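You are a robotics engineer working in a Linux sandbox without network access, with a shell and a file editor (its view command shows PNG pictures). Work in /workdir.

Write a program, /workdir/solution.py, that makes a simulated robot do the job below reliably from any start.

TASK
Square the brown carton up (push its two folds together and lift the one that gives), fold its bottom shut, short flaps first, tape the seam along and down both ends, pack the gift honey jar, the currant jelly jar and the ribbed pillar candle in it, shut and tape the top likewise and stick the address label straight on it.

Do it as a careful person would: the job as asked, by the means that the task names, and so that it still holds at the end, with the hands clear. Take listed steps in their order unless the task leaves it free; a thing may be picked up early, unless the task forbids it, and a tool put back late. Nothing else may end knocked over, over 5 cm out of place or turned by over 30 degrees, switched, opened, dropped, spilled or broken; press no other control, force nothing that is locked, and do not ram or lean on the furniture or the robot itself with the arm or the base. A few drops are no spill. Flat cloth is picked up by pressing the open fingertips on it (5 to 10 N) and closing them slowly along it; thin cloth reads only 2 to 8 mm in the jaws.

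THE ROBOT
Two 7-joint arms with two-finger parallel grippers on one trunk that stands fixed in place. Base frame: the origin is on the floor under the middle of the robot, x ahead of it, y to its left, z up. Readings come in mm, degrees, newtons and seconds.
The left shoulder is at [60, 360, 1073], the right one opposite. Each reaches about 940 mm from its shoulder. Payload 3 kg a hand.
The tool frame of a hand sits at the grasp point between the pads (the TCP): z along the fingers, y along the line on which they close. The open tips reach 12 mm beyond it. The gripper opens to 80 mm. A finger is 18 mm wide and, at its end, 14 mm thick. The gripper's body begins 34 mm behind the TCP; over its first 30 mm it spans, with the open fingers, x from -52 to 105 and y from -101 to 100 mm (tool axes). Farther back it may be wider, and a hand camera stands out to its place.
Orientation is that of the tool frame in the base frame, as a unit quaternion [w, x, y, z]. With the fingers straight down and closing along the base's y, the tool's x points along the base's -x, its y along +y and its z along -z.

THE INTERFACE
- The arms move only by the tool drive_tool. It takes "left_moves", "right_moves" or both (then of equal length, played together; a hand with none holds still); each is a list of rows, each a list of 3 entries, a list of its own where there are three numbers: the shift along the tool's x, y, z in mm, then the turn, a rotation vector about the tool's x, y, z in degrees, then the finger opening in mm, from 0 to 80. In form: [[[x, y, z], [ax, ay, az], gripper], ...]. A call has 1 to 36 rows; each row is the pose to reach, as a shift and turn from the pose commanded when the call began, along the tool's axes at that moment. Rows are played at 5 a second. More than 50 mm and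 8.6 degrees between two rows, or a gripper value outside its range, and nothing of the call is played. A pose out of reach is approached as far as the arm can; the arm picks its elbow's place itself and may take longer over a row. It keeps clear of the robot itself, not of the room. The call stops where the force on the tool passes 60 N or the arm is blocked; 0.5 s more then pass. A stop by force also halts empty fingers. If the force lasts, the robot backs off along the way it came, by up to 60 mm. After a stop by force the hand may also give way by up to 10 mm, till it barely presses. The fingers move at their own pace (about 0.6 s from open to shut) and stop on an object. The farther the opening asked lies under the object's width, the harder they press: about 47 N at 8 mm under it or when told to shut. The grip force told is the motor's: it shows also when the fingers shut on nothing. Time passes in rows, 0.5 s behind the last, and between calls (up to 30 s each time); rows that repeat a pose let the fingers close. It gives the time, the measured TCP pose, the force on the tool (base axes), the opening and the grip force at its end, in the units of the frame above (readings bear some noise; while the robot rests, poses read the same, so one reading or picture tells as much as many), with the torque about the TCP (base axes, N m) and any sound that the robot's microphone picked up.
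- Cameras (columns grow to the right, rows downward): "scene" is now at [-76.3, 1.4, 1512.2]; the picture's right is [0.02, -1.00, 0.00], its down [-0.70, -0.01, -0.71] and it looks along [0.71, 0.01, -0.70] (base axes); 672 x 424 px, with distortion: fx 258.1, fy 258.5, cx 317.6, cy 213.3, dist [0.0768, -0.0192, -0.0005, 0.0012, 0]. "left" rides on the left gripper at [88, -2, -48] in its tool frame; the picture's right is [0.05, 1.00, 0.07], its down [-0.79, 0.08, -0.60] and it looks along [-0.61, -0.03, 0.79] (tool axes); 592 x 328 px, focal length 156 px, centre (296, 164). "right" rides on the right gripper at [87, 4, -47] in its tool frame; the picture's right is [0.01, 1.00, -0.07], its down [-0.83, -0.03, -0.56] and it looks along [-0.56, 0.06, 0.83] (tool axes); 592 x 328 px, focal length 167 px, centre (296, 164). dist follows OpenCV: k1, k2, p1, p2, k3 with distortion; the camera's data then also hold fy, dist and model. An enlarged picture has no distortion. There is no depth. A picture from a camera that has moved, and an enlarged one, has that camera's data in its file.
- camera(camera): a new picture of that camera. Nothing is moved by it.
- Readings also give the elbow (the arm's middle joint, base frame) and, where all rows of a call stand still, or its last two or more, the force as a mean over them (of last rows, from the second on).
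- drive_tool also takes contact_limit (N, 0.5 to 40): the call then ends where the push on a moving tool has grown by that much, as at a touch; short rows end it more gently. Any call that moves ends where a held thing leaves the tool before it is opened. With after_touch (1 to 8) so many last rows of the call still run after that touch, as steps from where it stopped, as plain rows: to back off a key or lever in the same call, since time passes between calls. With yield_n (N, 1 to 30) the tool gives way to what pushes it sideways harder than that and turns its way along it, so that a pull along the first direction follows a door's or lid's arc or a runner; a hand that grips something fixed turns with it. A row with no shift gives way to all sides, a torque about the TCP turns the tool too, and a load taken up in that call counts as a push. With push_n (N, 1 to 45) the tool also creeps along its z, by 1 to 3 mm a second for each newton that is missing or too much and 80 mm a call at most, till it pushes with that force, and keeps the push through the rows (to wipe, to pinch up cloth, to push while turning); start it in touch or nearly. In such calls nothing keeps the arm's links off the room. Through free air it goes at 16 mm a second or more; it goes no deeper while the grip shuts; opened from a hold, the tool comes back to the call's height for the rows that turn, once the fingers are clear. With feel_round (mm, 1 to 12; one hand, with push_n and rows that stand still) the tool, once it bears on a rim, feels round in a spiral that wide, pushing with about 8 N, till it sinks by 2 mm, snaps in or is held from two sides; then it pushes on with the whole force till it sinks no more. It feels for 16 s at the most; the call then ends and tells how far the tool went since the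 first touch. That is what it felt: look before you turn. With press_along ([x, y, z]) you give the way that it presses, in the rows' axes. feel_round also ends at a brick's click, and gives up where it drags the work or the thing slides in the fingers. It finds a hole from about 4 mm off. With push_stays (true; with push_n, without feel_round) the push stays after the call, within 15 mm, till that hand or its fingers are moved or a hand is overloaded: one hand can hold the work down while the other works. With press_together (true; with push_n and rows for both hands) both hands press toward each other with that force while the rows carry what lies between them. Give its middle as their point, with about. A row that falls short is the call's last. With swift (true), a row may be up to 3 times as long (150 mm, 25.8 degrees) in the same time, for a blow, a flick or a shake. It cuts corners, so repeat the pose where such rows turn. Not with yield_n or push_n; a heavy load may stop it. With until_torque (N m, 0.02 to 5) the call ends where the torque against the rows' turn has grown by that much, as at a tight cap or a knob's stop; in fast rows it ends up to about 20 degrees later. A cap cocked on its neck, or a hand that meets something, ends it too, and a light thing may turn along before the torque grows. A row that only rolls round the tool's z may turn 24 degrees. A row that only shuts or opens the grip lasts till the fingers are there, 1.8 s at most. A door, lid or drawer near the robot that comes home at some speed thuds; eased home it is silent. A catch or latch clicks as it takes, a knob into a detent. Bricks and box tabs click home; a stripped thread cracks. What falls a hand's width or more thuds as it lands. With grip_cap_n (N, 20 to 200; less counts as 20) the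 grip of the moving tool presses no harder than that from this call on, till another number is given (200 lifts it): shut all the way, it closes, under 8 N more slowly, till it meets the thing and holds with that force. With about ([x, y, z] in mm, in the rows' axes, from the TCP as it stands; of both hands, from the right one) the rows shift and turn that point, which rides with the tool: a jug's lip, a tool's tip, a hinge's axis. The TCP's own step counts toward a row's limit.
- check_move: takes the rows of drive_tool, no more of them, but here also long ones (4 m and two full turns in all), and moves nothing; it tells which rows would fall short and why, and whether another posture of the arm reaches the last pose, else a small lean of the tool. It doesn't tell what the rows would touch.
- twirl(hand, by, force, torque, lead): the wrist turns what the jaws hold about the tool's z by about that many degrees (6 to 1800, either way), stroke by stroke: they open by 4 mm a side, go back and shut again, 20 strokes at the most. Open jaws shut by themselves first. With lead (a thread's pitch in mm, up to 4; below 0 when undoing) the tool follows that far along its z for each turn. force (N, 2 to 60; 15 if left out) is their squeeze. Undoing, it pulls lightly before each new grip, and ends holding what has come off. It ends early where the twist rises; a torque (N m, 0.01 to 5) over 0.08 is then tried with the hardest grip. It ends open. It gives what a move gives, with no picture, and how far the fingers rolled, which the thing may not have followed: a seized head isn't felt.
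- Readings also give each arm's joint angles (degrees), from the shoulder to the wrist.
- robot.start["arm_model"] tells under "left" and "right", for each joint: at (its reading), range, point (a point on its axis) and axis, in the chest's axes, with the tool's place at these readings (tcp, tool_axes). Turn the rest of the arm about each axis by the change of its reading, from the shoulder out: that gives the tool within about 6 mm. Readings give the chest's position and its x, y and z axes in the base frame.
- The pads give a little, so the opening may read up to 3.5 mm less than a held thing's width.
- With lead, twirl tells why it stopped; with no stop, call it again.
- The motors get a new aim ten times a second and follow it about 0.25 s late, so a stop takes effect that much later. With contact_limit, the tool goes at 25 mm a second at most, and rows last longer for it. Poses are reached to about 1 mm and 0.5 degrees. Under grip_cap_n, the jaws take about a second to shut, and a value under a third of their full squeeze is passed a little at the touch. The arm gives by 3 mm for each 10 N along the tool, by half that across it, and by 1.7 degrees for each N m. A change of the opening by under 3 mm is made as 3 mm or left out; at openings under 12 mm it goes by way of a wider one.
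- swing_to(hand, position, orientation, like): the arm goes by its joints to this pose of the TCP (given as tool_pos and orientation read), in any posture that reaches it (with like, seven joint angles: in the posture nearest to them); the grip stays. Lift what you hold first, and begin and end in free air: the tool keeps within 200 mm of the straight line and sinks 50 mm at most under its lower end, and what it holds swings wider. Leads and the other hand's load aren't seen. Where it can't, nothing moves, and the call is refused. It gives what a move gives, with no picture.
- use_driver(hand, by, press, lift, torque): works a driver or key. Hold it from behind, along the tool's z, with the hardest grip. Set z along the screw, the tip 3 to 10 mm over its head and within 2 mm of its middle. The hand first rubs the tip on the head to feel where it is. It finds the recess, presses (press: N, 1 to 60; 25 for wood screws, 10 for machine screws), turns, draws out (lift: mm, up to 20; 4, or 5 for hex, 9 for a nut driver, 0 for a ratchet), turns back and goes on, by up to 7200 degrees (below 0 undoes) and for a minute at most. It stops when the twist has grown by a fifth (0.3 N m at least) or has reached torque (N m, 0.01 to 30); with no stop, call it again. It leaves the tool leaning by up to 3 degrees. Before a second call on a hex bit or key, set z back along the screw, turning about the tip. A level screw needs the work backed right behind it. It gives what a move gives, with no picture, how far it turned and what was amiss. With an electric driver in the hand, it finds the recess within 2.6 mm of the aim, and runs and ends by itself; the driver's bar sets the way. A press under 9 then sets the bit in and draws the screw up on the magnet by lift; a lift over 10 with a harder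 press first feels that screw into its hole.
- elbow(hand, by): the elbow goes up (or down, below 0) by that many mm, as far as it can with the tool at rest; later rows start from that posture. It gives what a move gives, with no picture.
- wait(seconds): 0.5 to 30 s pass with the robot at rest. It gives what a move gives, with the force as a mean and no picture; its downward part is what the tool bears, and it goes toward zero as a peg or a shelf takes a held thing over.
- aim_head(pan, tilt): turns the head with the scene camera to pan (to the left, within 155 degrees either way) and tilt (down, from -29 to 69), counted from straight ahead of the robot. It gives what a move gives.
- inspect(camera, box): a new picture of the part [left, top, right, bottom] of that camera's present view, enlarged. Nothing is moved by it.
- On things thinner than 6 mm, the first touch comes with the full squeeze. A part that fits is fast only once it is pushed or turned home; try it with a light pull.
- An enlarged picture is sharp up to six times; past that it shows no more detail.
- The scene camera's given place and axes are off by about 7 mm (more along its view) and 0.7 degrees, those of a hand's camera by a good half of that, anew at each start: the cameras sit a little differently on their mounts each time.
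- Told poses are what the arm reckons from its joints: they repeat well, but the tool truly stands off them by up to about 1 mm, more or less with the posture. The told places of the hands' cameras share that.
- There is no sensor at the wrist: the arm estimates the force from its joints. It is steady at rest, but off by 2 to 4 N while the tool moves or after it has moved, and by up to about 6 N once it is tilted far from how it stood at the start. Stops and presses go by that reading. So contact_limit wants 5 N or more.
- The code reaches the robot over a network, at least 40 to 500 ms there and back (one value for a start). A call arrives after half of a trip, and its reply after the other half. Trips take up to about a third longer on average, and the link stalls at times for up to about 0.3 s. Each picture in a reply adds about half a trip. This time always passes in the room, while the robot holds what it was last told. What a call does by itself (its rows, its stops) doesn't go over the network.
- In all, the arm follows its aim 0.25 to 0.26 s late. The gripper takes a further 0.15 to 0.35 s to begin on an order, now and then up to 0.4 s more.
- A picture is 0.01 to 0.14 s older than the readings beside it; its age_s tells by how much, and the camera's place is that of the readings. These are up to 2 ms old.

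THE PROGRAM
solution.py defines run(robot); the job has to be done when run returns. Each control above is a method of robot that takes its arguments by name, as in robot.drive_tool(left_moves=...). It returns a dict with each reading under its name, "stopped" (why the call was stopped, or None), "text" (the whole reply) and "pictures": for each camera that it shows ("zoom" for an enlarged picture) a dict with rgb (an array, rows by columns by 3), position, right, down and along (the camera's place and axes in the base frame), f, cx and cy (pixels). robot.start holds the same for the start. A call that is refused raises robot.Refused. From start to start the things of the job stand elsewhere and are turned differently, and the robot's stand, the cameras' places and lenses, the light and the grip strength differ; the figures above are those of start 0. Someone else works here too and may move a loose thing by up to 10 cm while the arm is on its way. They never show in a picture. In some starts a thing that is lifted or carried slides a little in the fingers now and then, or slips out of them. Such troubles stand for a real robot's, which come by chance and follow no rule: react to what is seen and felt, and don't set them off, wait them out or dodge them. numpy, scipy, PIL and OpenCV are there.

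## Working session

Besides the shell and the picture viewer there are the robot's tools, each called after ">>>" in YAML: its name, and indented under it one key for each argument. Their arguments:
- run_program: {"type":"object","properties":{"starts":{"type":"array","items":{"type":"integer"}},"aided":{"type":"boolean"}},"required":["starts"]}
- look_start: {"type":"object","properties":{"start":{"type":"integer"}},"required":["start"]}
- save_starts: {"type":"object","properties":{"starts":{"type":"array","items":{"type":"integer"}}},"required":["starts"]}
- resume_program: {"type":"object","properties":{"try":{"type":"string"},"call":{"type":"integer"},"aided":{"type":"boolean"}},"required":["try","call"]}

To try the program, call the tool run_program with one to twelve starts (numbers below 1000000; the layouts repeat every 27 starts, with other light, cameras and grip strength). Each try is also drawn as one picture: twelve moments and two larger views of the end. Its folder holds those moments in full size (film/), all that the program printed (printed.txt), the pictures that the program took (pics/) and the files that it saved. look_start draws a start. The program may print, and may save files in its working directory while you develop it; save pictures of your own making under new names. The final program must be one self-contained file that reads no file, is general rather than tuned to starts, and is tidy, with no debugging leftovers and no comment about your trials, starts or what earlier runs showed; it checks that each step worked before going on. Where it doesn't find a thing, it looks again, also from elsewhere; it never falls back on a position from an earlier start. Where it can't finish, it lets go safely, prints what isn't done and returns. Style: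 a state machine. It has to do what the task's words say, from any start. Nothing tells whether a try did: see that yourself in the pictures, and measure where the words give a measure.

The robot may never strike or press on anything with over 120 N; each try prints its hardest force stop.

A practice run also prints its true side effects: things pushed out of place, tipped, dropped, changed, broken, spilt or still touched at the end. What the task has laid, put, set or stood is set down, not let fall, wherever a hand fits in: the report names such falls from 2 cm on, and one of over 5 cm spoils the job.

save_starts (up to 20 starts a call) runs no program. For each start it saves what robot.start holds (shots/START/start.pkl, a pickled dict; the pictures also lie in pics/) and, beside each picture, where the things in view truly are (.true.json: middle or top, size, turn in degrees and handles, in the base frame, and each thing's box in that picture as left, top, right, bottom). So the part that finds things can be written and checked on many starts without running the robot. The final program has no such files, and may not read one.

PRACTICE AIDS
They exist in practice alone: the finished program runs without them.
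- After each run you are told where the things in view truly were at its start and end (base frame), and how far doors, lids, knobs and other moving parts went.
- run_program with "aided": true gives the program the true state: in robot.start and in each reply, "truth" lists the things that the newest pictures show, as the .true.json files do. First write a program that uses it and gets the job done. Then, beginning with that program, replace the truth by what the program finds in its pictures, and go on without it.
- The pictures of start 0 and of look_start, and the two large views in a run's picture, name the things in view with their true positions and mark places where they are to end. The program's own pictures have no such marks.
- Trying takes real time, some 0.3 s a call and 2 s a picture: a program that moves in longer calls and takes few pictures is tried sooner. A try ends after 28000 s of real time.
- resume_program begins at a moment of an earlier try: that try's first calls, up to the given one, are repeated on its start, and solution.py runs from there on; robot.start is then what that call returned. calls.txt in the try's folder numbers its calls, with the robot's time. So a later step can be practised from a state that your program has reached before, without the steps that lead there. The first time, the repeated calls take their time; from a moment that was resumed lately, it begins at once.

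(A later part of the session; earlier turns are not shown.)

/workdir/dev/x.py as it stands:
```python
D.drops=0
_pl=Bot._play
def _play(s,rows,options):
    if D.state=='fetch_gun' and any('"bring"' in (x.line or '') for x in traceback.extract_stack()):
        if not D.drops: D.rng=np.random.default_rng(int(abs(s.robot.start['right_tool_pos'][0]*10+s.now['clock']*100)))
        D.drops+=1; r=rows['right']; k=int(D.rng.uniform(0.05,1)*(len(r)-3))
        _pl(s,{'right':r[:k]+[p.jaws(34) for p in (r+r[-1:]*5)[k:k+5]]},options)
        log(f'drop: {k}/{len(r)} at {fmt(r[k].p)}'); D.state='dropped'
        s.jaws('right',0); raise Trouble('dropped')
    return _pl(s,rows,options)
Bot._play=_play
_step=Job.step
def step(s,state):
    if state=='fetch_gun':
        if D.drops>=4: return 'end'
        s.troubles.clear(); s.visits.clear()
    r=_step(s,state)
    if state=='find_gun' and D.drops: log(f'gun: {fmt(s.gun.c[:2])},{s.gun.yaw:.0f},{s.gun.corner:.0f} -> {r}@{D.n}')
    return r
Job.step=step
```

>>> run_program:
  starts: [196,198,204,205,207,208,216,218,220,200]
  aided: true

```text
start 196: the program ran to its end; ended at 552 s after 238 calls; force stops 0; side effects: parcel back bottom is still touched; parcel front bottom is still touched; picture: runs/126_start196/film.png
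truly, at the start (base frame, mm): brown carton middle [686.0, -234.0, 750.0], turned -86.0 degrees; gift honey jar middle [621.0, -4.0, 783.0], turned 41.0 degrees; brown carton inside top [644.0, -236.0, 832.0], turned -86.0 degrees; currant jelly jar middle [726.0, -41.0, 783.0], turned -114.0 degrees; ribbed pillar candle middle [714.0, 130.0, 778.0], turned -4.0 degrees; address label middle [861.0, 44.0, 823.0], turned -103.0 degrees; brown carton front bottom flap middle [598.0, -239.0, 750.0], turned to 0.0 degrees (shut 90.0, open 0.0); brown carton back bottom flap middle [608.0, -399.0, 759.0], turned to 0.0 degrees (shut 90.0, open 0.0); brown carton left bottom flap middle [600.0, -209.0, 757.0], turned to 0.0 degrees (shut 90.0, open 0.0); brown carton left wall middle [684.0, -204.0, 757.0], turned to 2.0 degrees (shut 90.0, open 0.0); brown carton back wall middle [696.0, -393.0, 759.0], turned to 178.0 degrees (shut 90.0, open 0.0)
truly, at the end (base frame, mm): brown carton middle [636.0, -214.0, 877.0], turned -27.0 degrees; gift honey jar middle [613.0, 142.0, 783.0], turned 42.0 degrees; brown carton inside top [673.0, -141.0, 919.0], turned -27.0 degrees; currant jelly jar middle [621.0, 221.0, 783.0], turned -116.0 degrees; ribbed pillar candle middle [714.0, 130.0, 778.0], turned -4.0 degrees; address label middle [861.0, 44.0, 823.0], turned -103.0 degrees; brown carton left bottom flap middle [612.0, -111.0, 921.0], turned to 90.0 degrees (shut 90.0, open 0.0); brown carton left wall middle [576.0, -91.0, 877.0], turned to 88.0 degrees (shut 90.0, open 0.0); brown carton front bottom flap middle [654.0, -178.0, 925.0], turned to 90.3 degrees (shut 90.0, open 0.0); brown carton back bottom flap middle [697.0, -107.0, 925.0], turned to 90.3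 degrees (shut 90.0, open 0.0); brown carton back wall middle [716.0, -71.0, 877.0], turned to 92.0 degrees (shut 90.0, open 0.0); brown carton left top flap middle [577.0, -91.0, 792.0], turned to 0.3 degrees (shut 90.0, open 0.0); brown carton right bottom flap middle [739.0, -174.0, 921.0], turned to 90.0 degrees (shut 90.0, open 0.0); brown carton front top flap middle [636.0, -214.0, 788.0], turned to 0.6 degrees (shut 90.0, open 0.0); brown carton back top flap middle [716.0, -71.0, 788.0], turned to 0.4 degrees (shut 90.0, open 0.0); label feeder middle [886.0, 38.0, 786.0], turned -103.0 degrees
truly, parts that move: brown carton front bottom flap turns from 90 (shut) to 0 (open) degrees: 0 at the start, -135.6 to 90.3 on the way, 90.3 at the end; brown carton back bottom flap turns from 90 (shut) to 0 (open) degrees: 0 at the start, -3.3 to 90.3 on the way, 90.3 at the end; brown carton left bottom flap turns from 90 (shut) to 0 (open) degrees: 0 at the start, -1.1 to 111.8 on the way, 90 at the end; brown carton left wall turns from 90 (shut) to 0 (open) degrees: 2 at the start, 2 to 135 on the way, 88 at the end; brown carton back wall turns from 90 (shut) to 0 (open) degrees: 178 at the start, 45 to 178 on the way, 92 at the end; brown carton left top flap turns from 90 (shut) to 0 (open) degrees: 0 at the start, 0 to 0.4 on the way, 0.3 at the end; brown carton front top flap turns from 90 (shut) to 0 (open) degrees: 0 at the start, -2.2 to 0.9 on the way, 0.6 at the end; brown carton right bottom flap turns from 90 (shut) to 0 (open) degrees: -0 at the start, -0 to 112.1 on the way, 90 at the end

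start 198: the program ran to its end; ended at 400 s after 191 calls; force stops 0; side effects: parcel back bottom is still touched; parcel front bottom is still touched; picture: runs/126_start198/film.png
truly, at the start (base frame, mm): brown carton middle [688.0, -39.0, 732.0], turned -86.0 degrees; gift honey jar middle [807.0, 313.0, 765.0], turned -30.0 degrees; brown carton inside top [646.0, -42.0, 814.0], turned -86.0 degrees; currant jelly jar middle [709.0, 159.0, 765.0], turned -72.0 degrees; ribbed pillar candle middle [638.0, 316.0, 760.0], turned -141.0 degrees; address label middle [903.0, 125.0, 805.0], turned -94.0 degrees; brown carton back bottom flap middle [611.0, -204.0, 741.0], turned to 0.0 degrees (shut 90.0, open 0.0); brown carton front bottom flap middle [599.0, -45.0, 732.0], turned to 0.0 degrees (shut 90.0, open 0.0); brown carton left bottom flap middle [601.0, -15.0, 739.0], turned to 0.0 degrees (shut 90.0, open 0.0); brown carton back wall middle [699.0, -198.0, 741.0], turned to 178.0 degrees (shut 90.0, open 0.0); brown carton left wall middle [686.0, -9.0, 739.0], turned to 2.0 degrees (shut 90.0, open 0.0); brown carton back top flap middle [788.0, -192.0, 741.0], turned to 0.0 degrees (shut 90.0, open 0.0); brown carton left top flap middle [770.0, -2.0, 739.0], turned to 0.0 degrees (shut 90.0, open 0.0); brown carton front top flap middle [776.0, -32.0, 732.0], turned to 0.0 degrees (shut 90.0, open 0.0)
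truly, at the end (base frame, mm): brown carton middle [664.0, -224.0, 859.0], turned -27.0 degrees; gift honey jar middle [807.0, 313.0, 765.0], turned -30.0 degrees; brown carton inside top [701.0, -151.0, 901.0], turned -27.0 degrees; currant jelly jar middle [756.0, 195.0, 765.0], turned -72.0 degrees; ribbed pillar candle middle [638.0, 316.0, 760.0], turned -141.0 degrees; address label middle [903.0, 125.0, 805.0], turned -94.0 degrees; brown carton left bottom flap middle [639.0, -120.0, 903.0], turned to 90.0 degrees (shut 90.0, open 0.0); brown carton left wall middle [603.0, -100.0, 859.0], turned to 88.9 degrees (shut 90.0, open 0.0); brown carton front bottom flap middle [682.0, -188.0, 907.0], turned to 90.3 degrees (shut 90.0, open 0.0); brown carton back bottom flap middle [723.0, -116.0, 907.0], turned to 90.3 degrees (shut 90.0, open 0.0); brown carton back wall middle [741.0, -80.0, 859.0], turned to 91.1 degrees (shut 90.0, open 0.0); brown carton left top flap middle [603.0, -100.0, 774.0], turned to 0.0 degrees (shut 90.0, open 0.0); brown carton front top flap middle [664.0, -223.0, 770.0], turned to 2.0 degrees (shut 90.0, open 0.0); brown carton back top flap middle [741.0, -81.0, 770.0], turned to 1.5 degrees (shut 90.0, open 0.0); red tape gun middle [791.0, -439.0, 759.0], turned 8.0 degrees; label feeder middle [929.0, 123.0, 768.0], turned -94.0 degrees
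truly, parts that move: brown carton back bottom flap turns from 90 (shut) to 0 (open) degrees: 0 at the start, -5.7 to 90.3 on the way, 90.3 at the end; brown carton front bottom flap turns from 90 (shut) to 0 (open) degrees: 0 at the start, -134.7 to 90.3 on the way, 90.3 at the end; brown carton left bottom flap turns from 90 (shut) to 0 (open) degrees: 0 at the start, -0.7 to 115.2 on the way, 90 at the end; brown carton back wall turns from 90 (shut) to 0 (open) degrees: 178 at the start, 45 to 178 on the way, 91.1 at the end; brown carton left wall turns from 90 (shut) to 0 (open) degrees: 2 at the start, 2 to 135 on the way, 88.9 at the end; brown carton back top flap turns from 90 (shut) to 0 (open) degrees: 0 at the start, -0.3 to 4.2 on the way, 1.5 at the end; brown carton left top flap turns from 90 (shut) to 0 (open) degrees: 0 at the start, 0 to 0 on the way, 0 at the end; brown carton front top flap turns from 90 (shut) to 0 (open) degrees: 0 at the start, -2.2 to 2 on the way, 2 at the end

start 204: the program ran to its end; ended at 379 s after 191 calls; force stops 0; side effects: parcel back bottom is still touched; parcel front bottom is still touched; picture: runs/126_start204/film.png
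truly, at the start (base frame, mm): brown carton middle [647.0, -114.0, 738.0], turned -91.0 degrees; gift honey jar middle [637.0, 263.0, 771.0], turned 73.0 degrees; brown carton inside top [605.0, -113.0, 820.0], turned -91.0 degrees; currant jelly jar middle [774.0, 178.0, 771.0], turned 115.0 degrees; ribbed pillar candle middle [675.0, 74.0, 766.0], turned 143.0 degrees; address label middle [853.0, 103.0, 811.0], turned -93.0 degrees; brown carton back bottom flap middle [556.0, -272.0, 748.0], turned to 0.0 degrees (shut 90.0, open 0.0); brown carton front bottom flap middle [558.0, -113.0, 738.0], turned to 0.0 degrees (shut 90.0, open 0.0); brown carton back wall middle [644.0, -274.0, 748.0], turned to 178.0 degrees (shut 90.0, open 0.0); brown carton left bottom flap middle [563.0, -82.0, 745.0], turned to 0.0 degrees (shut 90.0, open 0.0); parcel string ball middle [806.0, 387.0, 766.0], turned -64.0 degrees; brown carton left wall middle [648.0, -84.0, 745.0], turned to 2.0 degrees (shut 90.0, open 0.0); brown carton back top flap middle [733.0, -276.0, 748.0], turned to 0.0 degrees (shut 90.0, open 0.0); brown carton front top flap middle [736.0, -116.0, 738.0], turned to 0.0 degrees (shut 90.0, open 0.0); brown carton left top flap middle [733.0, -86.0, 745.0], turned to 0.0 degrees (shut 90.0, open 0.0); label feeder middle [879.0, 102.0, 774.0], turned -93.0 degrees
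truly, at the end (base frame, mm): brown carton middle [642.0, -222.0, 865.0], turned -27.0 degrees; gift honey jar middle [637.0, 263.0, 771.0], turned 73.0 degrees; brown carton inside top [679.0, -149.0, 907.0], turned -27.0 degrees; currant jelly jar middle [774.0, 178.0, 771.0], turned 115.0 degrees; ribbed pillar candle middle [689.0, 198.0, 766.0], turned 143.0 degrees; address label middle [853.0, 103.0, 811.0], turned -93.0 degrees; brown carton left bottom flap middle [618.0, -118.0, 910.0], turned to 90.0 degrees (shut 90.0, open 0.0); brown carton left wall middle [582.0, -98.0, 865.0], turned to 88.5 degrees (shut 90.0, open 0.0); brown carton front bottom flap middle [661.0, -185.0, 913.0], turned to 90.3 degrees (shut 90.0, open 0.0); brown carton back bottom flap middle [702.0, -114.0, 913.0], turned to 90.3 degrees (shut 90.0, open 0.0); brown carton back wall middle [721.0, -78.0, 865.0], turned to 91.5 degrees (shut 90.0, open 0.0); brown carton left top flap middle [582.0, -98.0, 780.0], turned to 0.0 degrees (shut 90.0, open 0.0); brown carton right bottom flap middle [745.0, -182.0, 910.0], turned to 90.0 degrees (shut 90.0, open 0.0); brown carton front top flap middle [642.0, -221.0, 776.0], turned to 1.1 degrees (shut 90.0, open 0.0); brown carton back top flap middle [721.0, -78.0, 776.0], turned to 0.1 degrees (shut 90.0, open 0.0); label feeder middle [879.0, 102.0, 774.0], turned -93.0 degrees
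truly, parts that move: brown carton back bottom flap turns from 90 (shut) to 0 (open) degrees: 0 at the start, -4 to 90.3 on the way, 90.3 at the end; brown carton front bottom flap turns from 90 (shut) to 0 (open) degrees: 0 at the start, -134.7 to 90.3 on the way, 90.3 at the end; brown carton back wall turns from 90 (shut) to 0 (open) degrees: 178 at the start, 45 to 178 on the way, 91.5 at the end; brown carton left bottom flap turns from 90 (shut) to 0 (open) degrees: 0 at the start, -0.9 to 114.2 on the way, 90 at the end; brown carton left wall turns from 90 (shut) to 0 (open) degrees: 2 at the start, 2 to 135 on the way, 88.5 at the end; brown carton back top flap turns from 90 (shut) to 0 (open) degrees: 0 at the start, -0.3 to 2 on the way, 0.1 at the end; brown carton front top flap turns from 90 (shut) to 0 (open) degrees: 0 at the start, -2 to 1.3 on the way, 1.1 at the end; brown carton left top flap turns from 90 (shut) to 0 (open) degrees: 0 at the start, 0 to 0 on the way, 0 at the end

start 205: the program ran to its end; ended at 487 s after 254 calls; force stops 0; side effects: parcel back bottom is still touched; parcel front bottom is still touched; picture: runs/126_start205/film.png
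truly, at the start (base frame, mm): gift honey jar middle [879.0, 52.0, 783.0], turned -95.0 degrees; brown carton inside top [694.0, -212.0, 832.0], turned -116.0 degrees; currant jelly jar middle [790.0, 117.0, 783.0], turned 24.0 degrees; ribbed pillar candle middle [643.0, 31.0, 778.0], turned 88.0 degrees; address label middle [853.0, -47.0, 823.0], turned -97.0 degrees; brown carton back bottom flap middle [582.0, -335.0, 759.0], turned to 0.0 degrees (shut 90.0, open 0.0); brown carton right bottom flap middle [572.0, -364.0, 753.0], turned to -0.0 degrees (shut 90.0, open 0.0); parcel string ball middle [777.0, 263.0, 778.0], turned -141.0 degrees; brown carton back wall middle [661.0, -374.0, 759.0], turned to 178.0 degrees (shut 90.0, open 0.0); brown carton front bottom flap middle [652.0, -192.0, 750.0], turned to 0.0 degrees (shut 90.0, open 0.0); brown carton left bottom flap middle [669.0, -166.0, 757.0], turned to 0.0 degrees (shut 90.0, open 0.0); label feeder middle [878.0, -49.0, 786.0], turned -97.0 degrees; brown carton left wall middle [745.0, -204.0, 757.0], turned to 2.0 degrees (shut 90.0, open 0.0); brown carton back top flap middle [741.0, -414.0, 759.0], turned to 0.0 degrees (shut 90.0, open 0.0)
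truly, at the end (base frame, mm): brown carton middle [638.0, -219.0, 877.0], turned -24.0 degrees; gift honey jar middle [879.0, 52.0, 783.0], turned -95.0 degrees; brown carton inside top [671.0, -144.0, 919.0], turned -24.0 degrees; currant jelly jar middle [790.0, 117.0, 783.0], turned 24.0 degrees; ribbed pillar candle middle [640.0, 198.0, 778.0], turned 88.0 degrees; address label middle [853.0, -47.0, 823.0], turned -97.0 degrees; brown carton left bottom flap middle [608.0, -117.0, 921.0], turned to 90.0 degrees (shut 90.0, open 0.0); brown carton left wall middle [571.0, -100.0, 877.0], turned to 88.1 degrees (shut 90.0, open 0.0); brown carton front bottom flap middle [655.0, -182.0, 925.0], turned to 90.3 degrees (shut 90.0, open 0.0); brown carton back bottom flap middle [693.0, -109.0, 925.0], turned to 90.3 degrees (shut 90.0, open 0.0); brown carton back wall middle [709.0, -71.0, 877.0], turned to 91.9 degrees (shut 90.0, open 0.0); brown carton left top flap middle [572.0, -100.0, 792.0], turned to 0.3 degrees (shut 90.0, open 0.0); brown carton right bottom flap middle [739.0, -173.0, 921.0], turned to 90.0 degrees (shut 90.0, open 0.0); brown carton front top flap middle [638.0, -218.0, 788.0], turned to 1.2 degrees (shut 90.0, open 0.0); brown carton back top flap middle [709.0, -72.0, 788.0], turned to 0.8 degrees (shut 90.0, open 0.0); label feeder middle [878.0, -49.0, 786.0], turned -97.0 degrees
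truly, parts that move: brown carton back bottom flap turns from 90 (shut) to 0 (open) degrees: 0 at the start, -6.3 to 90.3 on the way, 90.3 at the end; brown carton right bottom flap turns from 90 (shut) to 0 (open) degrees: -0 at the start, -0 to 113.8 on the way, 90 at the end; brown carton back wall turns from 90 (shut) to 0 (open) degrees: 178 at the start, 45 to 178 on the way, 91.9 at the end; brown carton front bottom flap turns from 90 (shut) to 0 (open) degrees: 0 at the start, -134.5 to 90.3 on the way, 90.3 at the end; brown carton left bottom flap turns from 90 (shut) to 0 (open) degrees: 0 at the start, -0.1 to 116.5 on the way, 90 at the end; brown carton left wall turns from 90 (shut) to 0 (open) degrees: 2 at the start, 2 to 135 on the way, 88.1 at the end; brown carton back top flap turns from 90 (shut) to 0 (open) degrees: 0 at the start, 0 to 2.6 on the way, 0.8 at the end; brown carton left top flap turns from 90 (shut) to 0 (open) degrees: 0 at the start, 0 to 0.4 on the way, 0.3 at the end

start 207: the program ran to its end; ended at 357 s after 160 calls; force stops 0; side effects: parcel back bottom is still touched; parcel front bottom is still touched; picture: runs/126_start207/film.png
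truly, at the start (base frame, mm): brown carton middle [665.0, -23.0, 740.0], turned -82.0 degrees; gift honey jar middle [597.0, 284.0, 774.0], turned -7.0 degrees; brown carton inside top [623.0, -29.0, 822.0], turned -82.0 degrees; currant jelly jar middle [688.0, 265.0, 774.0], turned 118.0 degrees; ribbed pillar candle middle [762.0, 195.0, 769.0], turned -109.0 degrees; address label middle [863.0, 104.0, 814.0], turned -89.0 degrees; brown carton back bottom flap middle [600.0, -194.0, 750.0], turned to 0.0 degrees (shut 90.0, open 0.0); brown carton front bottom flap middle [577.0, -36.0, 740.0], turned to 0.0 degrees (shut 90.0, open 0.0); brown carton left bottom flap middle [576.0, -5.0, 747.0], turned to 0.0 degrees (shut 90.0, open 0.0); brown carton back wall middle [688.0, -181.0, 750.0], turned to 178.0 degrees (shut 90.0, open 0.0); brown carton left wall middle [660.0, 7.0, 747.0], turned to 2.0 degrees (shut 90.0, open 0.0); parcel string ball middle [775.0, 404.0, 769.0], turned -121.0 degrees; brown carton left top flap middle [744.0, 19.0, 747.0], turned to 0.0 degrees (shut 90.0, open 0.0); brown carton back top flap middle [775.0, -168.0, 750.0], turned to 0.0 degrees (shut 90.0, open 0.0); brown carton front top flap middle [753.0, -10.0, 740.0], turned to 0.0 degrees (shut 90.0, open 0.0)
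truly, at the end (base frame, mm): brown carton middle [639.0, -213.0, 868.0], turned -26.0 degrees; gift honey jar middle [597.0, 284.0, 774.0], turned -7.0 degrees; brown carton inside top [674.0, -140.0, 910.0], turned -26.0 degrees; currant jelly jar middle [688.0, 265.0, 774.0], turned 118.0 degrees; ribbed pillar candle middle [762.0, 195.0, 769.0], turned -109.0 degrees; address label middle [863.0, 104.0, 814.0], turned -89.0 degrees; brown carton left bottom flap middle [612.0, -111.0, 912.0], turned to 90.0 degrees (shut 90.0, open 0.0); brown carton left wall middle [576.0, -92.0, 868.0], turned to 87.9 degrees (shut 90.0, open 0.0); brown carton front bottom flap middle [656.0, -177.0, 916.0], turned to 90.3 degrees (shut 90.0, open 0.0); brown carton back bottom flap middle [697.0, -105.0, 916.0], turned to 90.3 degrees (shut 90.0, open 0.0); brown carton back wall middle [715.0, -69.0, 868.0], turned to 92.1 degrees (shut 90.0, open 0.0); brown carton left top flap middle [576.0, -92.0, 783.0], turned to -0.0 degrees (shut 90.0, open 0.0); brown carton front top flap middle [639.0, -213.0, 779.0], turned to 1.2 degrees (shut 90.0, open 0.0); brown carton back top flap middle [715.0, -69.0, 779.0], turned to 0.6 degrees (shut 90.0, open 0.0); label feeder middle [889.0, 104.0, 776.0], turned -89.0 degrees; red tape gun middle [784.0, -457.0, 768.0], turned 49.0 degrees
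truly, parts that move: brown carton back bottom flap turns from 90 (shut) to 0 (open) degrees: 0 at the start, -6.7 to 90.3 on the way, 90.3 at the end; brown carton front bottom flap turns from 90 (shut) to 0 (open) degrees: 0 at the start, -131.3 to 90.3 on the way, 90.3 at the end; brown carton left bottom flap turns from 90 (shut) to 0 (open) degrees: 0 at the start, -0.6 to 113.5 on the way, 90 at the end; brown carton back wall turns from 90 (shut) to 0 (open) degrees: 178 at the start, 45 to 178 on the way, 92.1 at the end; brown carton left wall turns from 90 (shut) to 0 (open) degrees: 2 at the start, 2 to 135 on the way, 87.9 at the end; brown carton left top flap turns from 90 (shut) to 0 (open) degrees: 0 at the start, 0 to 0 on the way, -0 at the end; brown carton back top flap turns from 90 (shut) to 0 (open) degrees: 0 at the start, -0.4 to 2.5 on the way, 0.6 at the end; brown carton front top flap turns from 90 (shut) to 0 (open) degrees: 0 at the start, -2.1 to 1.2 on the way, 1.2 at the end

start 208: the program ran to its end; ended at 507 s after 243 calls; force stops 0; side effects: parcel back bottom is still touched; parcel front bottom is still touched; picture: runs/126_start208/film.png
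truly, at the start (base frame, mm): brown carton middle [751.0, -224.0, 734.0], turned -84.0 degrees; gift honey jar middle [690.0, 101.0, 767.0], turned 62.0 degrees; brown carton inside top [709.0, -229.0, 816.0], turned -84.0 degrees; currant jelly jar middle [613.0, 121.0, 767.0], turned 20.0 degrees; ribbed pillar candle middle [641.0, -17.0, 762.0], turned 103.0 degrees; address label middle [803.0, 31.0, 808.0], turned -90.0 degrees; brown carton front bottom flap middle [663.0, -234.0, 734.0], turned to 0.0 degrees (shut 90.0, open 0.0); brown carton left bottom flap middle [663.0, -204.0, 741.0], turned to 0.0 degrees (shut 90.0, open 0.0); brown carton back bottom flap middle [681.0, -393.0, 744.0], turned to 0.0 degrees (shut 90.0, open 0.0); label feeder middle [829.0, 31.0, 770.0], turned -90.0 degrees; brown carton left wall middle [748.0, -194.0, 741.0], turned to 2.0 degrees (shut 90.0, open 0.0); brown carton back wall middle [769.0, -383.0, 744.0], turned to 178.0 degrees (shut 90.0, open 0.0); parcel string ball middle [812.0, 302.0, 762.0], turned -83.0 degrees
truly, at the end (base frame, mm): brown carton middle [645.0, -217.0, 861.0], turned -27.0 degrees; gift honey jar middle [690.0, 101.0, 767.0], turned 62.0 degrees; brown carton inside top [682.0, -144.0, 903.0], turned -27.0 degrees; currant jelly jar middle [586.0, 197.0, 767.0], turned 20.0 degrees; ribbed pillar candle middle [671.0, 190.0, 762.0], turned 103.0 degrees; address label middle [803.0, 31.0, 808.0], turned -90.0 degrees; brown carton left bottom flap middle [620.0, -114.0, 906.0], turned to 90.0 degrees (shut 90.0, open 0.0); brown carton left wall middle [584.0, -94.0, 861.0], turned to 88.3 degrees (shut 90.0, open 0.0); brown carton front bottom flap middle [663.0, -181.0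, 909.0], turned to 90.3 degrees (shut 90.0, open 0.0); brown carton back bottom flap middle [705.0, -109.0, 909.0], turned to 90.3 degrees (shut 90.0, open 0.0); brown carton back wall middle [723.0, -73.0, 861.0], turned to 91.7 degrees (shut 90.0, open 0.0); brown carton left top flap middle [584.0, -94.0, 776.0], turned to 0.3 degrees (shut 90.0, open 0.0); brown carton front top flap middle [645.0, -216.0, 773.0], turned to 1.4 degrees (shut 90.0, open 0.0); brown carton back top flap middle [723.0, -73.0, 773.0], turned to 0.4 degrees (shut 90.0, open 0.0); label feeder middle [829.0, 31.0, 770.0], turned -90.0 degrees
truly, parts that move: brown carton front bottom flap turns from 90 (shut) to 0 (open) degrees: 0 at the start, -133.2 to 90.3 on the way, 90.3 at the end; brown carton left bottom flap turns from 90 (shut) to 0 (open) degrees: 0 at the start, -0.7 to 111.1 on the way, 90 at the end; brown carton back bottom flap turns from 90 (shut) to 0 (open) degrees: 0 at the start, -4.9 to 90.3 on the way, 90.3 at the end; brown carton left wall turns from 90 (shut) to 0 (open) degrees: 2 at the start, 2 to 135 on the way, 88.3 at the end; brown carton back wall turns from 90 (shut) to 0 (open) degrees: 178 at the start, 45 to 178 on the way, 91.7 at the end; brown carton left top flap turns from 90 (shut) to 0 (open) degrees: 0 at the start, 0 to 0.3 on the way, 0.3 at the end; brown carton right bottom flap turns from 90 (shut) to 0 (open) degrees: -0 at the start, -0 to 112.2 on the way, 90 at the end; brown carton back top flap turns from 90 (shut) to 0 (open) degrees: 0 at the start, 0 to 3.2 on the way, 0.4 at the end

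start 216: the program ran to its end; ended at 419 s after 211 calls; force stops 0; side effects: parcel back bottom is still touched; parcel front bottom is still touched; picture: runs/126_start216/film.png
truly, at the start (base frame, mm): brown carton middle [772.0, -215.0, 745.0], turned -96.0 degrees; gift honey jar middle [678.0, 147.0, 778.0], turned 37.0 degrees; brown carton inside top [730.0, -211.0, 826.0], turned -96.0 degrees; currant jelly jar middle [652.0, -59.0, 778.0], turned 50.0 degrees; ribbed pillar candle middle [758.0, 200.0, 773.0], turned -77.0 degrees; address label middle [835.0, 16.0, 818.0], turned -85.0 degrees; parcel string ball middle [819.0, 265.0, 773.0], turned -55.0 degrees; label feeder middle [861.0, 18.0, 780.0], turned -85.0 degrees; brown carton back bottom flap middle [666.0, -365.0, 754.0], turned to 0.0 degrees (shut 90.0, open 0.0); brown carton front bottom flap middle [683.0, -206.0, 745.0], turned to 0.0 degrees (shut 90.0, open 0.0); brown carton left bottom flap middle [691.0, -176.0, 751.0], turned to 0.0 degrees (shut 90.0, open 0.0); brown carton right bottom flap middle [667.0, -395.0, 747.0], turned to -0.0 degrees (shut 90.0, open 0.0); brown carton back wall middle [755.0, -374.0, 754.0], turned to 178.0 degrees (shut 90.0, open 0.0); brown paper reel middle [1053.0, 195.0, 843.0], turned -26.0 degrees; brown carton left wall middle [775.0, -185.0, 751.0], turned to 2.0 degrees (shut 90.0, open 0.0)
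truly, at the end (base frame, mm): brown carton middle [648.0, -217.0, 872.0], turned -24.0 degrees; gift honey jar middle [678.0, 147.0, 778.0], turned 37.0 degrees; brown carton inside top [681.0, -142.0, 914.0], turned -24.0 degrees; currant jelly jar middle [586.0, 159.0, 778.0], turned 50.0 degrees; ribbed pillar candle middle [758.0, 200.0, 773.0], turned -77.0 degrees; address label middle [835.0, 16.0, 818.0], turned -85.0 degrees; brown carton left bottom flap middle [619.0, -115.0, 916.0], turned to 90.0 degrees (shut 90.0, open 0.0); brown carton left wall middle [582.0, -97.0, 872.0], turned to 87.9 degrees (shut 90.0, open 0.0); brown carton front bottom flap middle [664.0, -180.0, 920.0], turned to 90.3 degrees (shut 90.0, open 0.0); brown carton back bottom flap middle [704.0, -107.0, 920.0], turned to 90.3 degrees (shut 90.0, open 0.0); brown carton back wall middle [721.0, -70.0, 872.0], turned to 92.1 degrees (shut 90.0, open 0.0); brown carton left top flap middle [582.0, -97.0, 787.0], turned to 0.2 degrees (shut 90.0, open 0.0); brown carton front top flap middle [648.0, -216.0, 783.0], turned to 1.9 degrees (shut 90.0, open 0.0); brown carton back top flap middle [720.0, -71.0, 783.0], turned to 0.6 degrees (shut 90.0, open 0.0); label feeder middle [861.0, 18.0, 780.0], turned -85.0 degrees
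truly, parts that move: brown carton back bottom flap turns from 90 (shut) to 0 (open) degrees: 0 at the start, -5.1 to 90.3 on the way, 90.3 at the end; brown carton front bottom flap turns from 90 (shut) to 0 (open) degrees: 0 at the start, -133 to 90.3 on the way, 90.3 at the end; brown carton left bottom flap turns from 90 (shut) to 0 (open) degrees: 0 at the start, -0.7 to 115.8 on the way, 90 at the end; brown carton right bottom flap turns from 90 (shut) to 0 (open) degrees: -0 at the start, -0 to 118.8 on the way, 90 at the end; brown carton back wall turns from 90 (shut) to 0 (open) degrees: 178 at the start, 45 to 178 on the way, 92.1 at the end; brown carton left wall turns from 90 (shut) to 0 (open) degrees: 2 at the start, 2 to 135 on the way, 87.9 at the end; brown carton back top flap turns from 90 (shut) to 0 (open) degrees: 0 at the start, -0.2 to 3.5 on the way, 0.6 at the end; brown carton front top flap turns from 90 (shut) to 0 (open) degrees: 0 at the start, -2.2 to 3.5 on the way, 1.9 at the end

start 218: the program ran to its end; ended at 515 s after 246 calls; force stops 0; side effects: parcel back bottom is still touched; parcel front bottom is still touched; picture: runs/126_start218/film.png
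truly, at the start (base frame, mm): brown carton middle [696.0, -253.0, 751.0], turned -98.0 degrees; gift honey jar middle [735.0, -83.0, 784.0], turned 71.0 degrees; brown carton inside top [654.0, -247.0, 833.0], turned -98.0 degrees; currant jelly jar middle [754.0, 133.0, 784.0], turned 48.0 degrees; ribbed pillar candle middle [701.0, 3.0, 779.0], turned 50.0 degrees; address label middle [849.0, 11.0, 825.0], turned -117.0 degrees; brown carton back bottom flap middle [585.0, -399.0, 761.0], turned to 0.0 degrees (shut 90.0, open 0.0); brown carton front bottom flap middle [608.0, -240.0, 751.0], turned to 0.0 degrees (shut 90.0, open 0.0); brown carton left bottom flap middle [616.0, -211.0, 758.0], turned to 0.0 degrees (shut 90.0, open 0.0); brown carton back wall middle [673.0, -411.0, 761.0], turned to 178.0 degrees (shut 90.0, open 0.0); brown carton left wall middle [700.0, -223.0, 758.0], turned to 2.0 degrees (shut 90.0, open 0.0); brown carton back top flap middle [761.0, -424.0, 761.0], turned to 0.0 degrees (shut 90.0, open 0.0); brown carton left top flap middle [784.0, -236.0, 758.0], turned to 0.0 degrees (shut 90.0, open 0.0)
truly, at the end (base frame, mm): brown carton middle [632.0, -216.0, 878.0], turned -27.0 degrees; gift honey jar middle [666.0, 88.0, 784.0], turned 71.0 degrees; brown carton inside top [669.0, -143.0, 920.0], turned -27.0 degrees; currant jelly jar middle [754.0, 133.0, 784.0], turned 48.0 degrees; ribbed pillar candle middle [583.0, 155.0, 779.0], turned 53.0 degrees; address label middle [849.0, 11.0, 825.0], turned -117.0 degrees; brown carton left bottom flap middle [608.0, -113.0, 923.0], turned to 90.0 degrees (shut 90.0, open 0.0); brown carton left wall middle [573.0, -93.0, 878.0], turned to 87.7 degrees (shut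 90.0, open 0.0); brown carton front bottom flap middle [650.0, -180.0, 926.0], turned to 90.3 degrees (shut 90.0, open 0.0); brown carton back bottom flap middle [694.0, -110.0, 926.0], turned to 90.3 degrees (shut 90.0, open 0.0); brown carton back wall middle [713.0, -74.0, 878.0], turned to 92.3 degrees (shut 90.0, open 0.0); brown carton left top flap middle [573.0, -93.0, 793.0], turned to 0.5 degrees (shut 90.0, open 0.0); brown carton front top flap middle [633.0, -214.0, 790.0], turned to 2.7 degrees (shut 90.0, open 0.0); brown carton back top flap middle [713.0, -74.0, 790.0], turned to 0.0 degrees (shut 90.0, open 0.0); label feeder middle [872.0, -1.0, 787.0], turned -117.0 degrees; parcel string ball middle [737.0, 223.0, 779.0], turned -70.0 degrees
truly, parts that move: brown carton back bottom flap turns from 90 (shut) to 0 (open) degrees: 0 at the start, -5.5 to 90.3 on the way, 90.3 at the end; brown carton front bottom flap turns from 90 (shut) to 0 (open) degrees: 0 at the start, -133.5 to 90.3 on the way, 90.3 at the end; brown carton left bottom flap turns from 90 (shut) to 0 (open) degrees: 0 at the start, 0 to 117 on the way, 90 at the end; brown carton back wall turns from 90 (shut) to 0 (open) degrees: 178 at the start, 45 to 178 on the way, 92.3 at the end; brown carton left wall turns from 90 (shut) to 0 (open) degrees: 2 at the start, 2 to 135 on the way, 87.7 at the end; brown carton back top flap turns from 90 (shut) to 0 (open) degrees: 0 at the start, -1.1 to 2.7 on the way, 0 at the end; brown carton left top flap turns from 90 (shut) to 0 (open) degrees: 0 at the start, 0 to 0.5 on the way, 0.5 at the end; brown carton front top flap turns from 90 (shut) to 0 (open) degrees: 0 at the start, -3.3 to 4.9 on the way, 2.7 at the end

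start 220: the program ran to its end; ended at 526 s after 265 calls; force stops 0; side effects: parcel back bottom is still touched; parcel front bottom is still touched; picture: runs/126_start220/film.png
truly, at the start (base frame, mm): brown carton middle [705.0, -210.0, 742.0], turned -73.0 degrees; gift honey jar middle [625.0, 153.0, 775.0], turned -2.0 degrees; brown carton inside top [665.0, -223.0, 823.0], turned -73.0 degrees; currant jelly jar middle [647.0, 36.0, 775.0], turned -65.0 degrees; ribbed pillar candle middle [747.0, 154.0, 770.0], turned -5.0 degrees; address label middle [799.0, 15.0, 815.0], turned -82.0 degrees; parcel string ball middle [755.0, 330.0, 770.0], turned -30.0 degrees; brown carton left bottom flap middle [615.0, -207.0, 748.0], turned to 0.0 degrees (shut 90.0, open 0.0); brown carton front bottom flap middle [620.0, -237.0, 742.0], turned to 0.0 degrees (shut 90.0, open 0.0); brown carton left wall middle [696.0, -182.0, 748.0], turned to 2.0 degrees (shut 90.0, open 0.0); brown carton back bottom flap middle [668.0, -390.0, 751.0], turned to 0.0 degrees (shut 90.0, open 0.0); label feeder middle [825.0, 18.0, 777.0], turned -82.0 degrees; brown carton back wall middle [753.0, -363.0, 751.0], turned to 178.0 degrees (shut 90.0, open 0.0); brown carton left top flap middle [777.0, -156.0, 748.0], turned to 0.0 degrees (shut 90.0, open 0.0); brown carton front top flap middle [790.0, -184.0, 742.0], turned to 0.0 degrees (shut 90.0, open 0.0)
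truly, at the end (base frame, mm): brown carton middle [652.0, -218.0, 869.0], turned -23.0 degrees; gift honey jar middle [578.0, 210.0, 775.0], turned -2.0 degrees; brown carton inside top [683.0, -143.0, 911.0], turned -23.0 degrees; currant jelly jar middle [654.0, 170.0, 775.0], turned -65.0 degrees; ribbed pillar candle middle [747.0, 154.0, 770.0], turned -5.0 degrees; address label middle [799.0, 15.0, 815.0], turned -82.0 degrees; brown carton left bottom flap middle [620.0, -117.0, 913.0], turned to 90.0 degrees (shut 90.0, open 0.0); brown carton left wall middle [583.0, -100.0, 869.0], turned to 88.1 degrees (shut 90.0, open 0.0); brown carton front bottom flap middle [667.0, -180.0, 917.0], turned to 90.3 degrees (shut 90.0, open 0.0); brown carton back bottom flap middle [704.0, -107.0, 917.0], turned to 90.3 degrees (shut 90.0, open 0.0); brown carton back wall middle [720.0, -69.0, 869.0], turned to 91.9 degrees (shut 90.0, open 0.0); brown carton left top flap middle [583.0, -100.0, 784.0], turned to 0.3 degrees (shut 90.0, open 0.0); brown carton front top flap middle [652.0, -217.0, 780.0], turned to 0.7 degrees (shut 90.0, open 0.0); brown carton back top flap middle [720.0, -69.0, 780.0], turned to 0.4 degrees (shut 90.0, open 0.0); label feeder middle [825.0, 18.0, 777.0], turned -82.0 degrees
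truly, parts that move: brown carton left bottom flap turns from 90 (shut) to 0 (open) degrees: 0 at the start, -0.7 to 115 on the way, 90 at the end; brown carton front bottom flap turns from 90 (shut) to 0 (open) degrees: 0 at the start, -135.1 to 90.3 on the way, 90.3 at the end; brown carton left wall turns from 90 (shut) to 0 (open) degrees: 2 at the start, 2 to 135 on the way, 88.1 at the end; brown carton back bottom flap turns from 90 (shut) to 0 (open) degrees: 0 at the start, -4 to 90.3 on the way, 90.3 at the end; brown carton back wall turns from 90 (shut) to 0 (open) degrees: 178 at the start, 45 to 178 on the way, 91.9 at the end; brown carton left top flap turns from 90 (shut) to 0 (open) degrees: 0 at the start, 0 to 0.3 on the way, 0.3 at the end; brown carton front top flap turns from 90 (shut) to 0 (open) degrees: 0 at the start, -2 to 0.8 on the way, 0.7 at the end; brown carton right bottom flap turns from 90 (shut) to 0 (open) degrees: -0 at the start, -0 to 112.8 on the way, 90 at the end

start 200: the program ran to its end; ended at 450 s after 232 calls; force stops 0; side effects: parcel back bottom is still touched; parcel front bottom is still touched; picture: runs/126_start200/film.png
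truly, at the start (base frame, mm): brown carton middle [670.0, -159.0, 732.0], turned -75.0 degrees; gift honey jar middle [650.0, 47.0, 765.0], turned 156.0 degrees; brown carton inside top [629.0, -169.0, 814.0], turned -75.0 degrees; currant jelly jar middle [648.0, 228.0, 765.0], turned 170.0 degrees; ribbed pillar candle middle [624.0, 122.0, 760.0], turned 68.0 degrees; address label middle [855.0, 105.0, 806.0], turned -114.0 degrees; brown carton left bottom flap middle [580.0, -151.0, 739.0], turned to 0.0 degrees (shut 90.0, open 0.0); brown carton front bottom flap middle [584.0, -181.0, 732.0], turned to 0.0 degrees (shut 90.0, open 0.0); brown carton left wall middle [662.0, -130.0, 739.0], turned to 2.0 degrees (shut 90.0, open 0.0); brown carton back bottom flap middle [625.0, -336.0, 742.0], turned to 0.0 degrees (shut 90.0, open 0.0); parcel string ball middle [716.0, 402.0, 760.0], turned -100.0 degrees; brown carton back wall middle [710.0, -313.0, 742.0], turned to 178.0 degrees (shut 90.0, open 0.0); brown carton left top flap middle [745.0, -108.0, 739.0], turned to 0.0 degrees (shut 90.0, open 0.0); brown carton front top flap middle [756.0, -136.0, 732.0], turned to 0.0 degrees (shut 90.0, open 0.0); brown carton back top flap middle [796.0, -291.0, 742.0], turned to 0.0 degrees (shut 90.0, open 0.0)
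truly, at the end (base frame, mm): brown carton middle [637.0, -214.0, 859.0], turned -26.0 degrees; gift honey jar middle [692.0, 142.0, 765.0], turned 155.0 degrees; brown carton inside top [673.0, -141.0, 901.0], turned -26.0 degrees; currant jelly jar middle [648.0, 228.0, 765.0], turned 170.0 degrees; ribbed pillar candle middle [596.0, 152.0, 760.0], turned 68.0 degrees; address label middle [855.0, 105.0, 806.0], turned -114.0 degrees; brown carton left bottom flap middle [610.0, -111.0, 904.0], turned to 90.0 degrees (shut 90.0, open 0.0); brown carton left wall middle [574.0, -92.0, 859.0], turned to 88.5 degrees (shut 90.0, open 0.0); brown carton front bottom flap middle [655.0, -178.0, 907.0], turned to 90.3 degrees (shut 90.0, open 0.0); brown carton back bottom flap middle [694.0, -105.0, 907.0], turned to 90.3 degrees (shut 90.0, open 0.0); brown carton back wall middle [712.0, -69.0, 859.0], turned to 91.5 degrees (shut 90.0, open 0.0); brown carton left top flap middle [574.0, -92.0, 774.0], turned to 0.1 degrees (shut 90.0, open 0.0); brown carton front top flap middle [637.0, -214.0, 771.0], turned to 0.7 degrees (shut 90.0, open 0.0); brown carton back top flap middle [711.0, -71.0, 771.0], turned to 3.7 degrees (shut 90.0, open 0.0); label feeder middle [879.0, 94.0, 768.0], turned -114.0 degrees
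truly, parts that move: brown carton left bottom flap turns from 90 (shut) to 0 (open) degrees: 0 at the start, -0.2 to 90 on the way, 90 at the end; brown carton front bottom flap turns from 90 (shut) to 0 (open) degrees: 0 at the start, -131.9 to 90.3 on the way, 90.3 at the end; brown carton left wall turns from 90 (shut) to 0 (open) degrees: 2 at the start, 2 to 135 on the way, 88.5 at the end; brown carton back bottom flap turns from 90 (shut) to 0 (open) degrees: 0 at the start, -6.6 to 90.3 on the way, 90.3 at the end; brown carton back wall turns from 90 (shut) to 0 (open) degrees: 178 at the start, 45 to 178 on the way, 91.5 at the end; brown carton left top flap turns from 90 (shut) to 0 (open) degrees: 0 at the start, 0 to 0.1 on the way, 0.1 at the end; brown carton front top flap turns from 90 (shut) to 0 (open) degrees: 0 at the start, -1.8 to 6.4 on the way, 0.7 at the end; brown carton back top flap turns from 90 (shut) to 0 (open) degrees: 0 at the start, -0.2 to 5.5 on the way, 3.7 at the end
```

```bash
cd /workdir/dev; tail -12 ../runs/126_start207/log.txt | cut -c1-250
```

```text
backing off: dropped []  @142
=find_gun@146
gun: 784,-457,49,90 -> fetch_gun@148
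=fetch_gun@148
fetch_gun: the robot refused drive_tool: the rows must be a list of 1 to 36 ent ['self.taping = script = bot.begin([tape_script']  @148
drop: 0/1 at 401,-450,1300
backing off: dropped []  @151
=find_gun@154
gun: 784,-457,49,90 -> fetch_gun@156
=fetch_gun@156
== end @156 t=355
    end backB=90 frontB=90 leftB=90 leftW=88 ('639,-213,868', -26.0, 90) ('674,-140,910', -26.0)
```

```bash
cd /workdir/dev; sed -i "s/any('\"bring\"' in (x.line or '') for x/any(x.name=='fetch_gun' and 'bring' in (x.line or '') for x/; s/D.drops>=4/D.drops>=7/" x.py; grep -n "any(" x.py; python b.py
```

```text
4:    if D.state=='fetch_gun' and any(x.name=='fetch_gun' and 'bring' in (x.line or '') for x in traceback.extract_stack()):
ok
```

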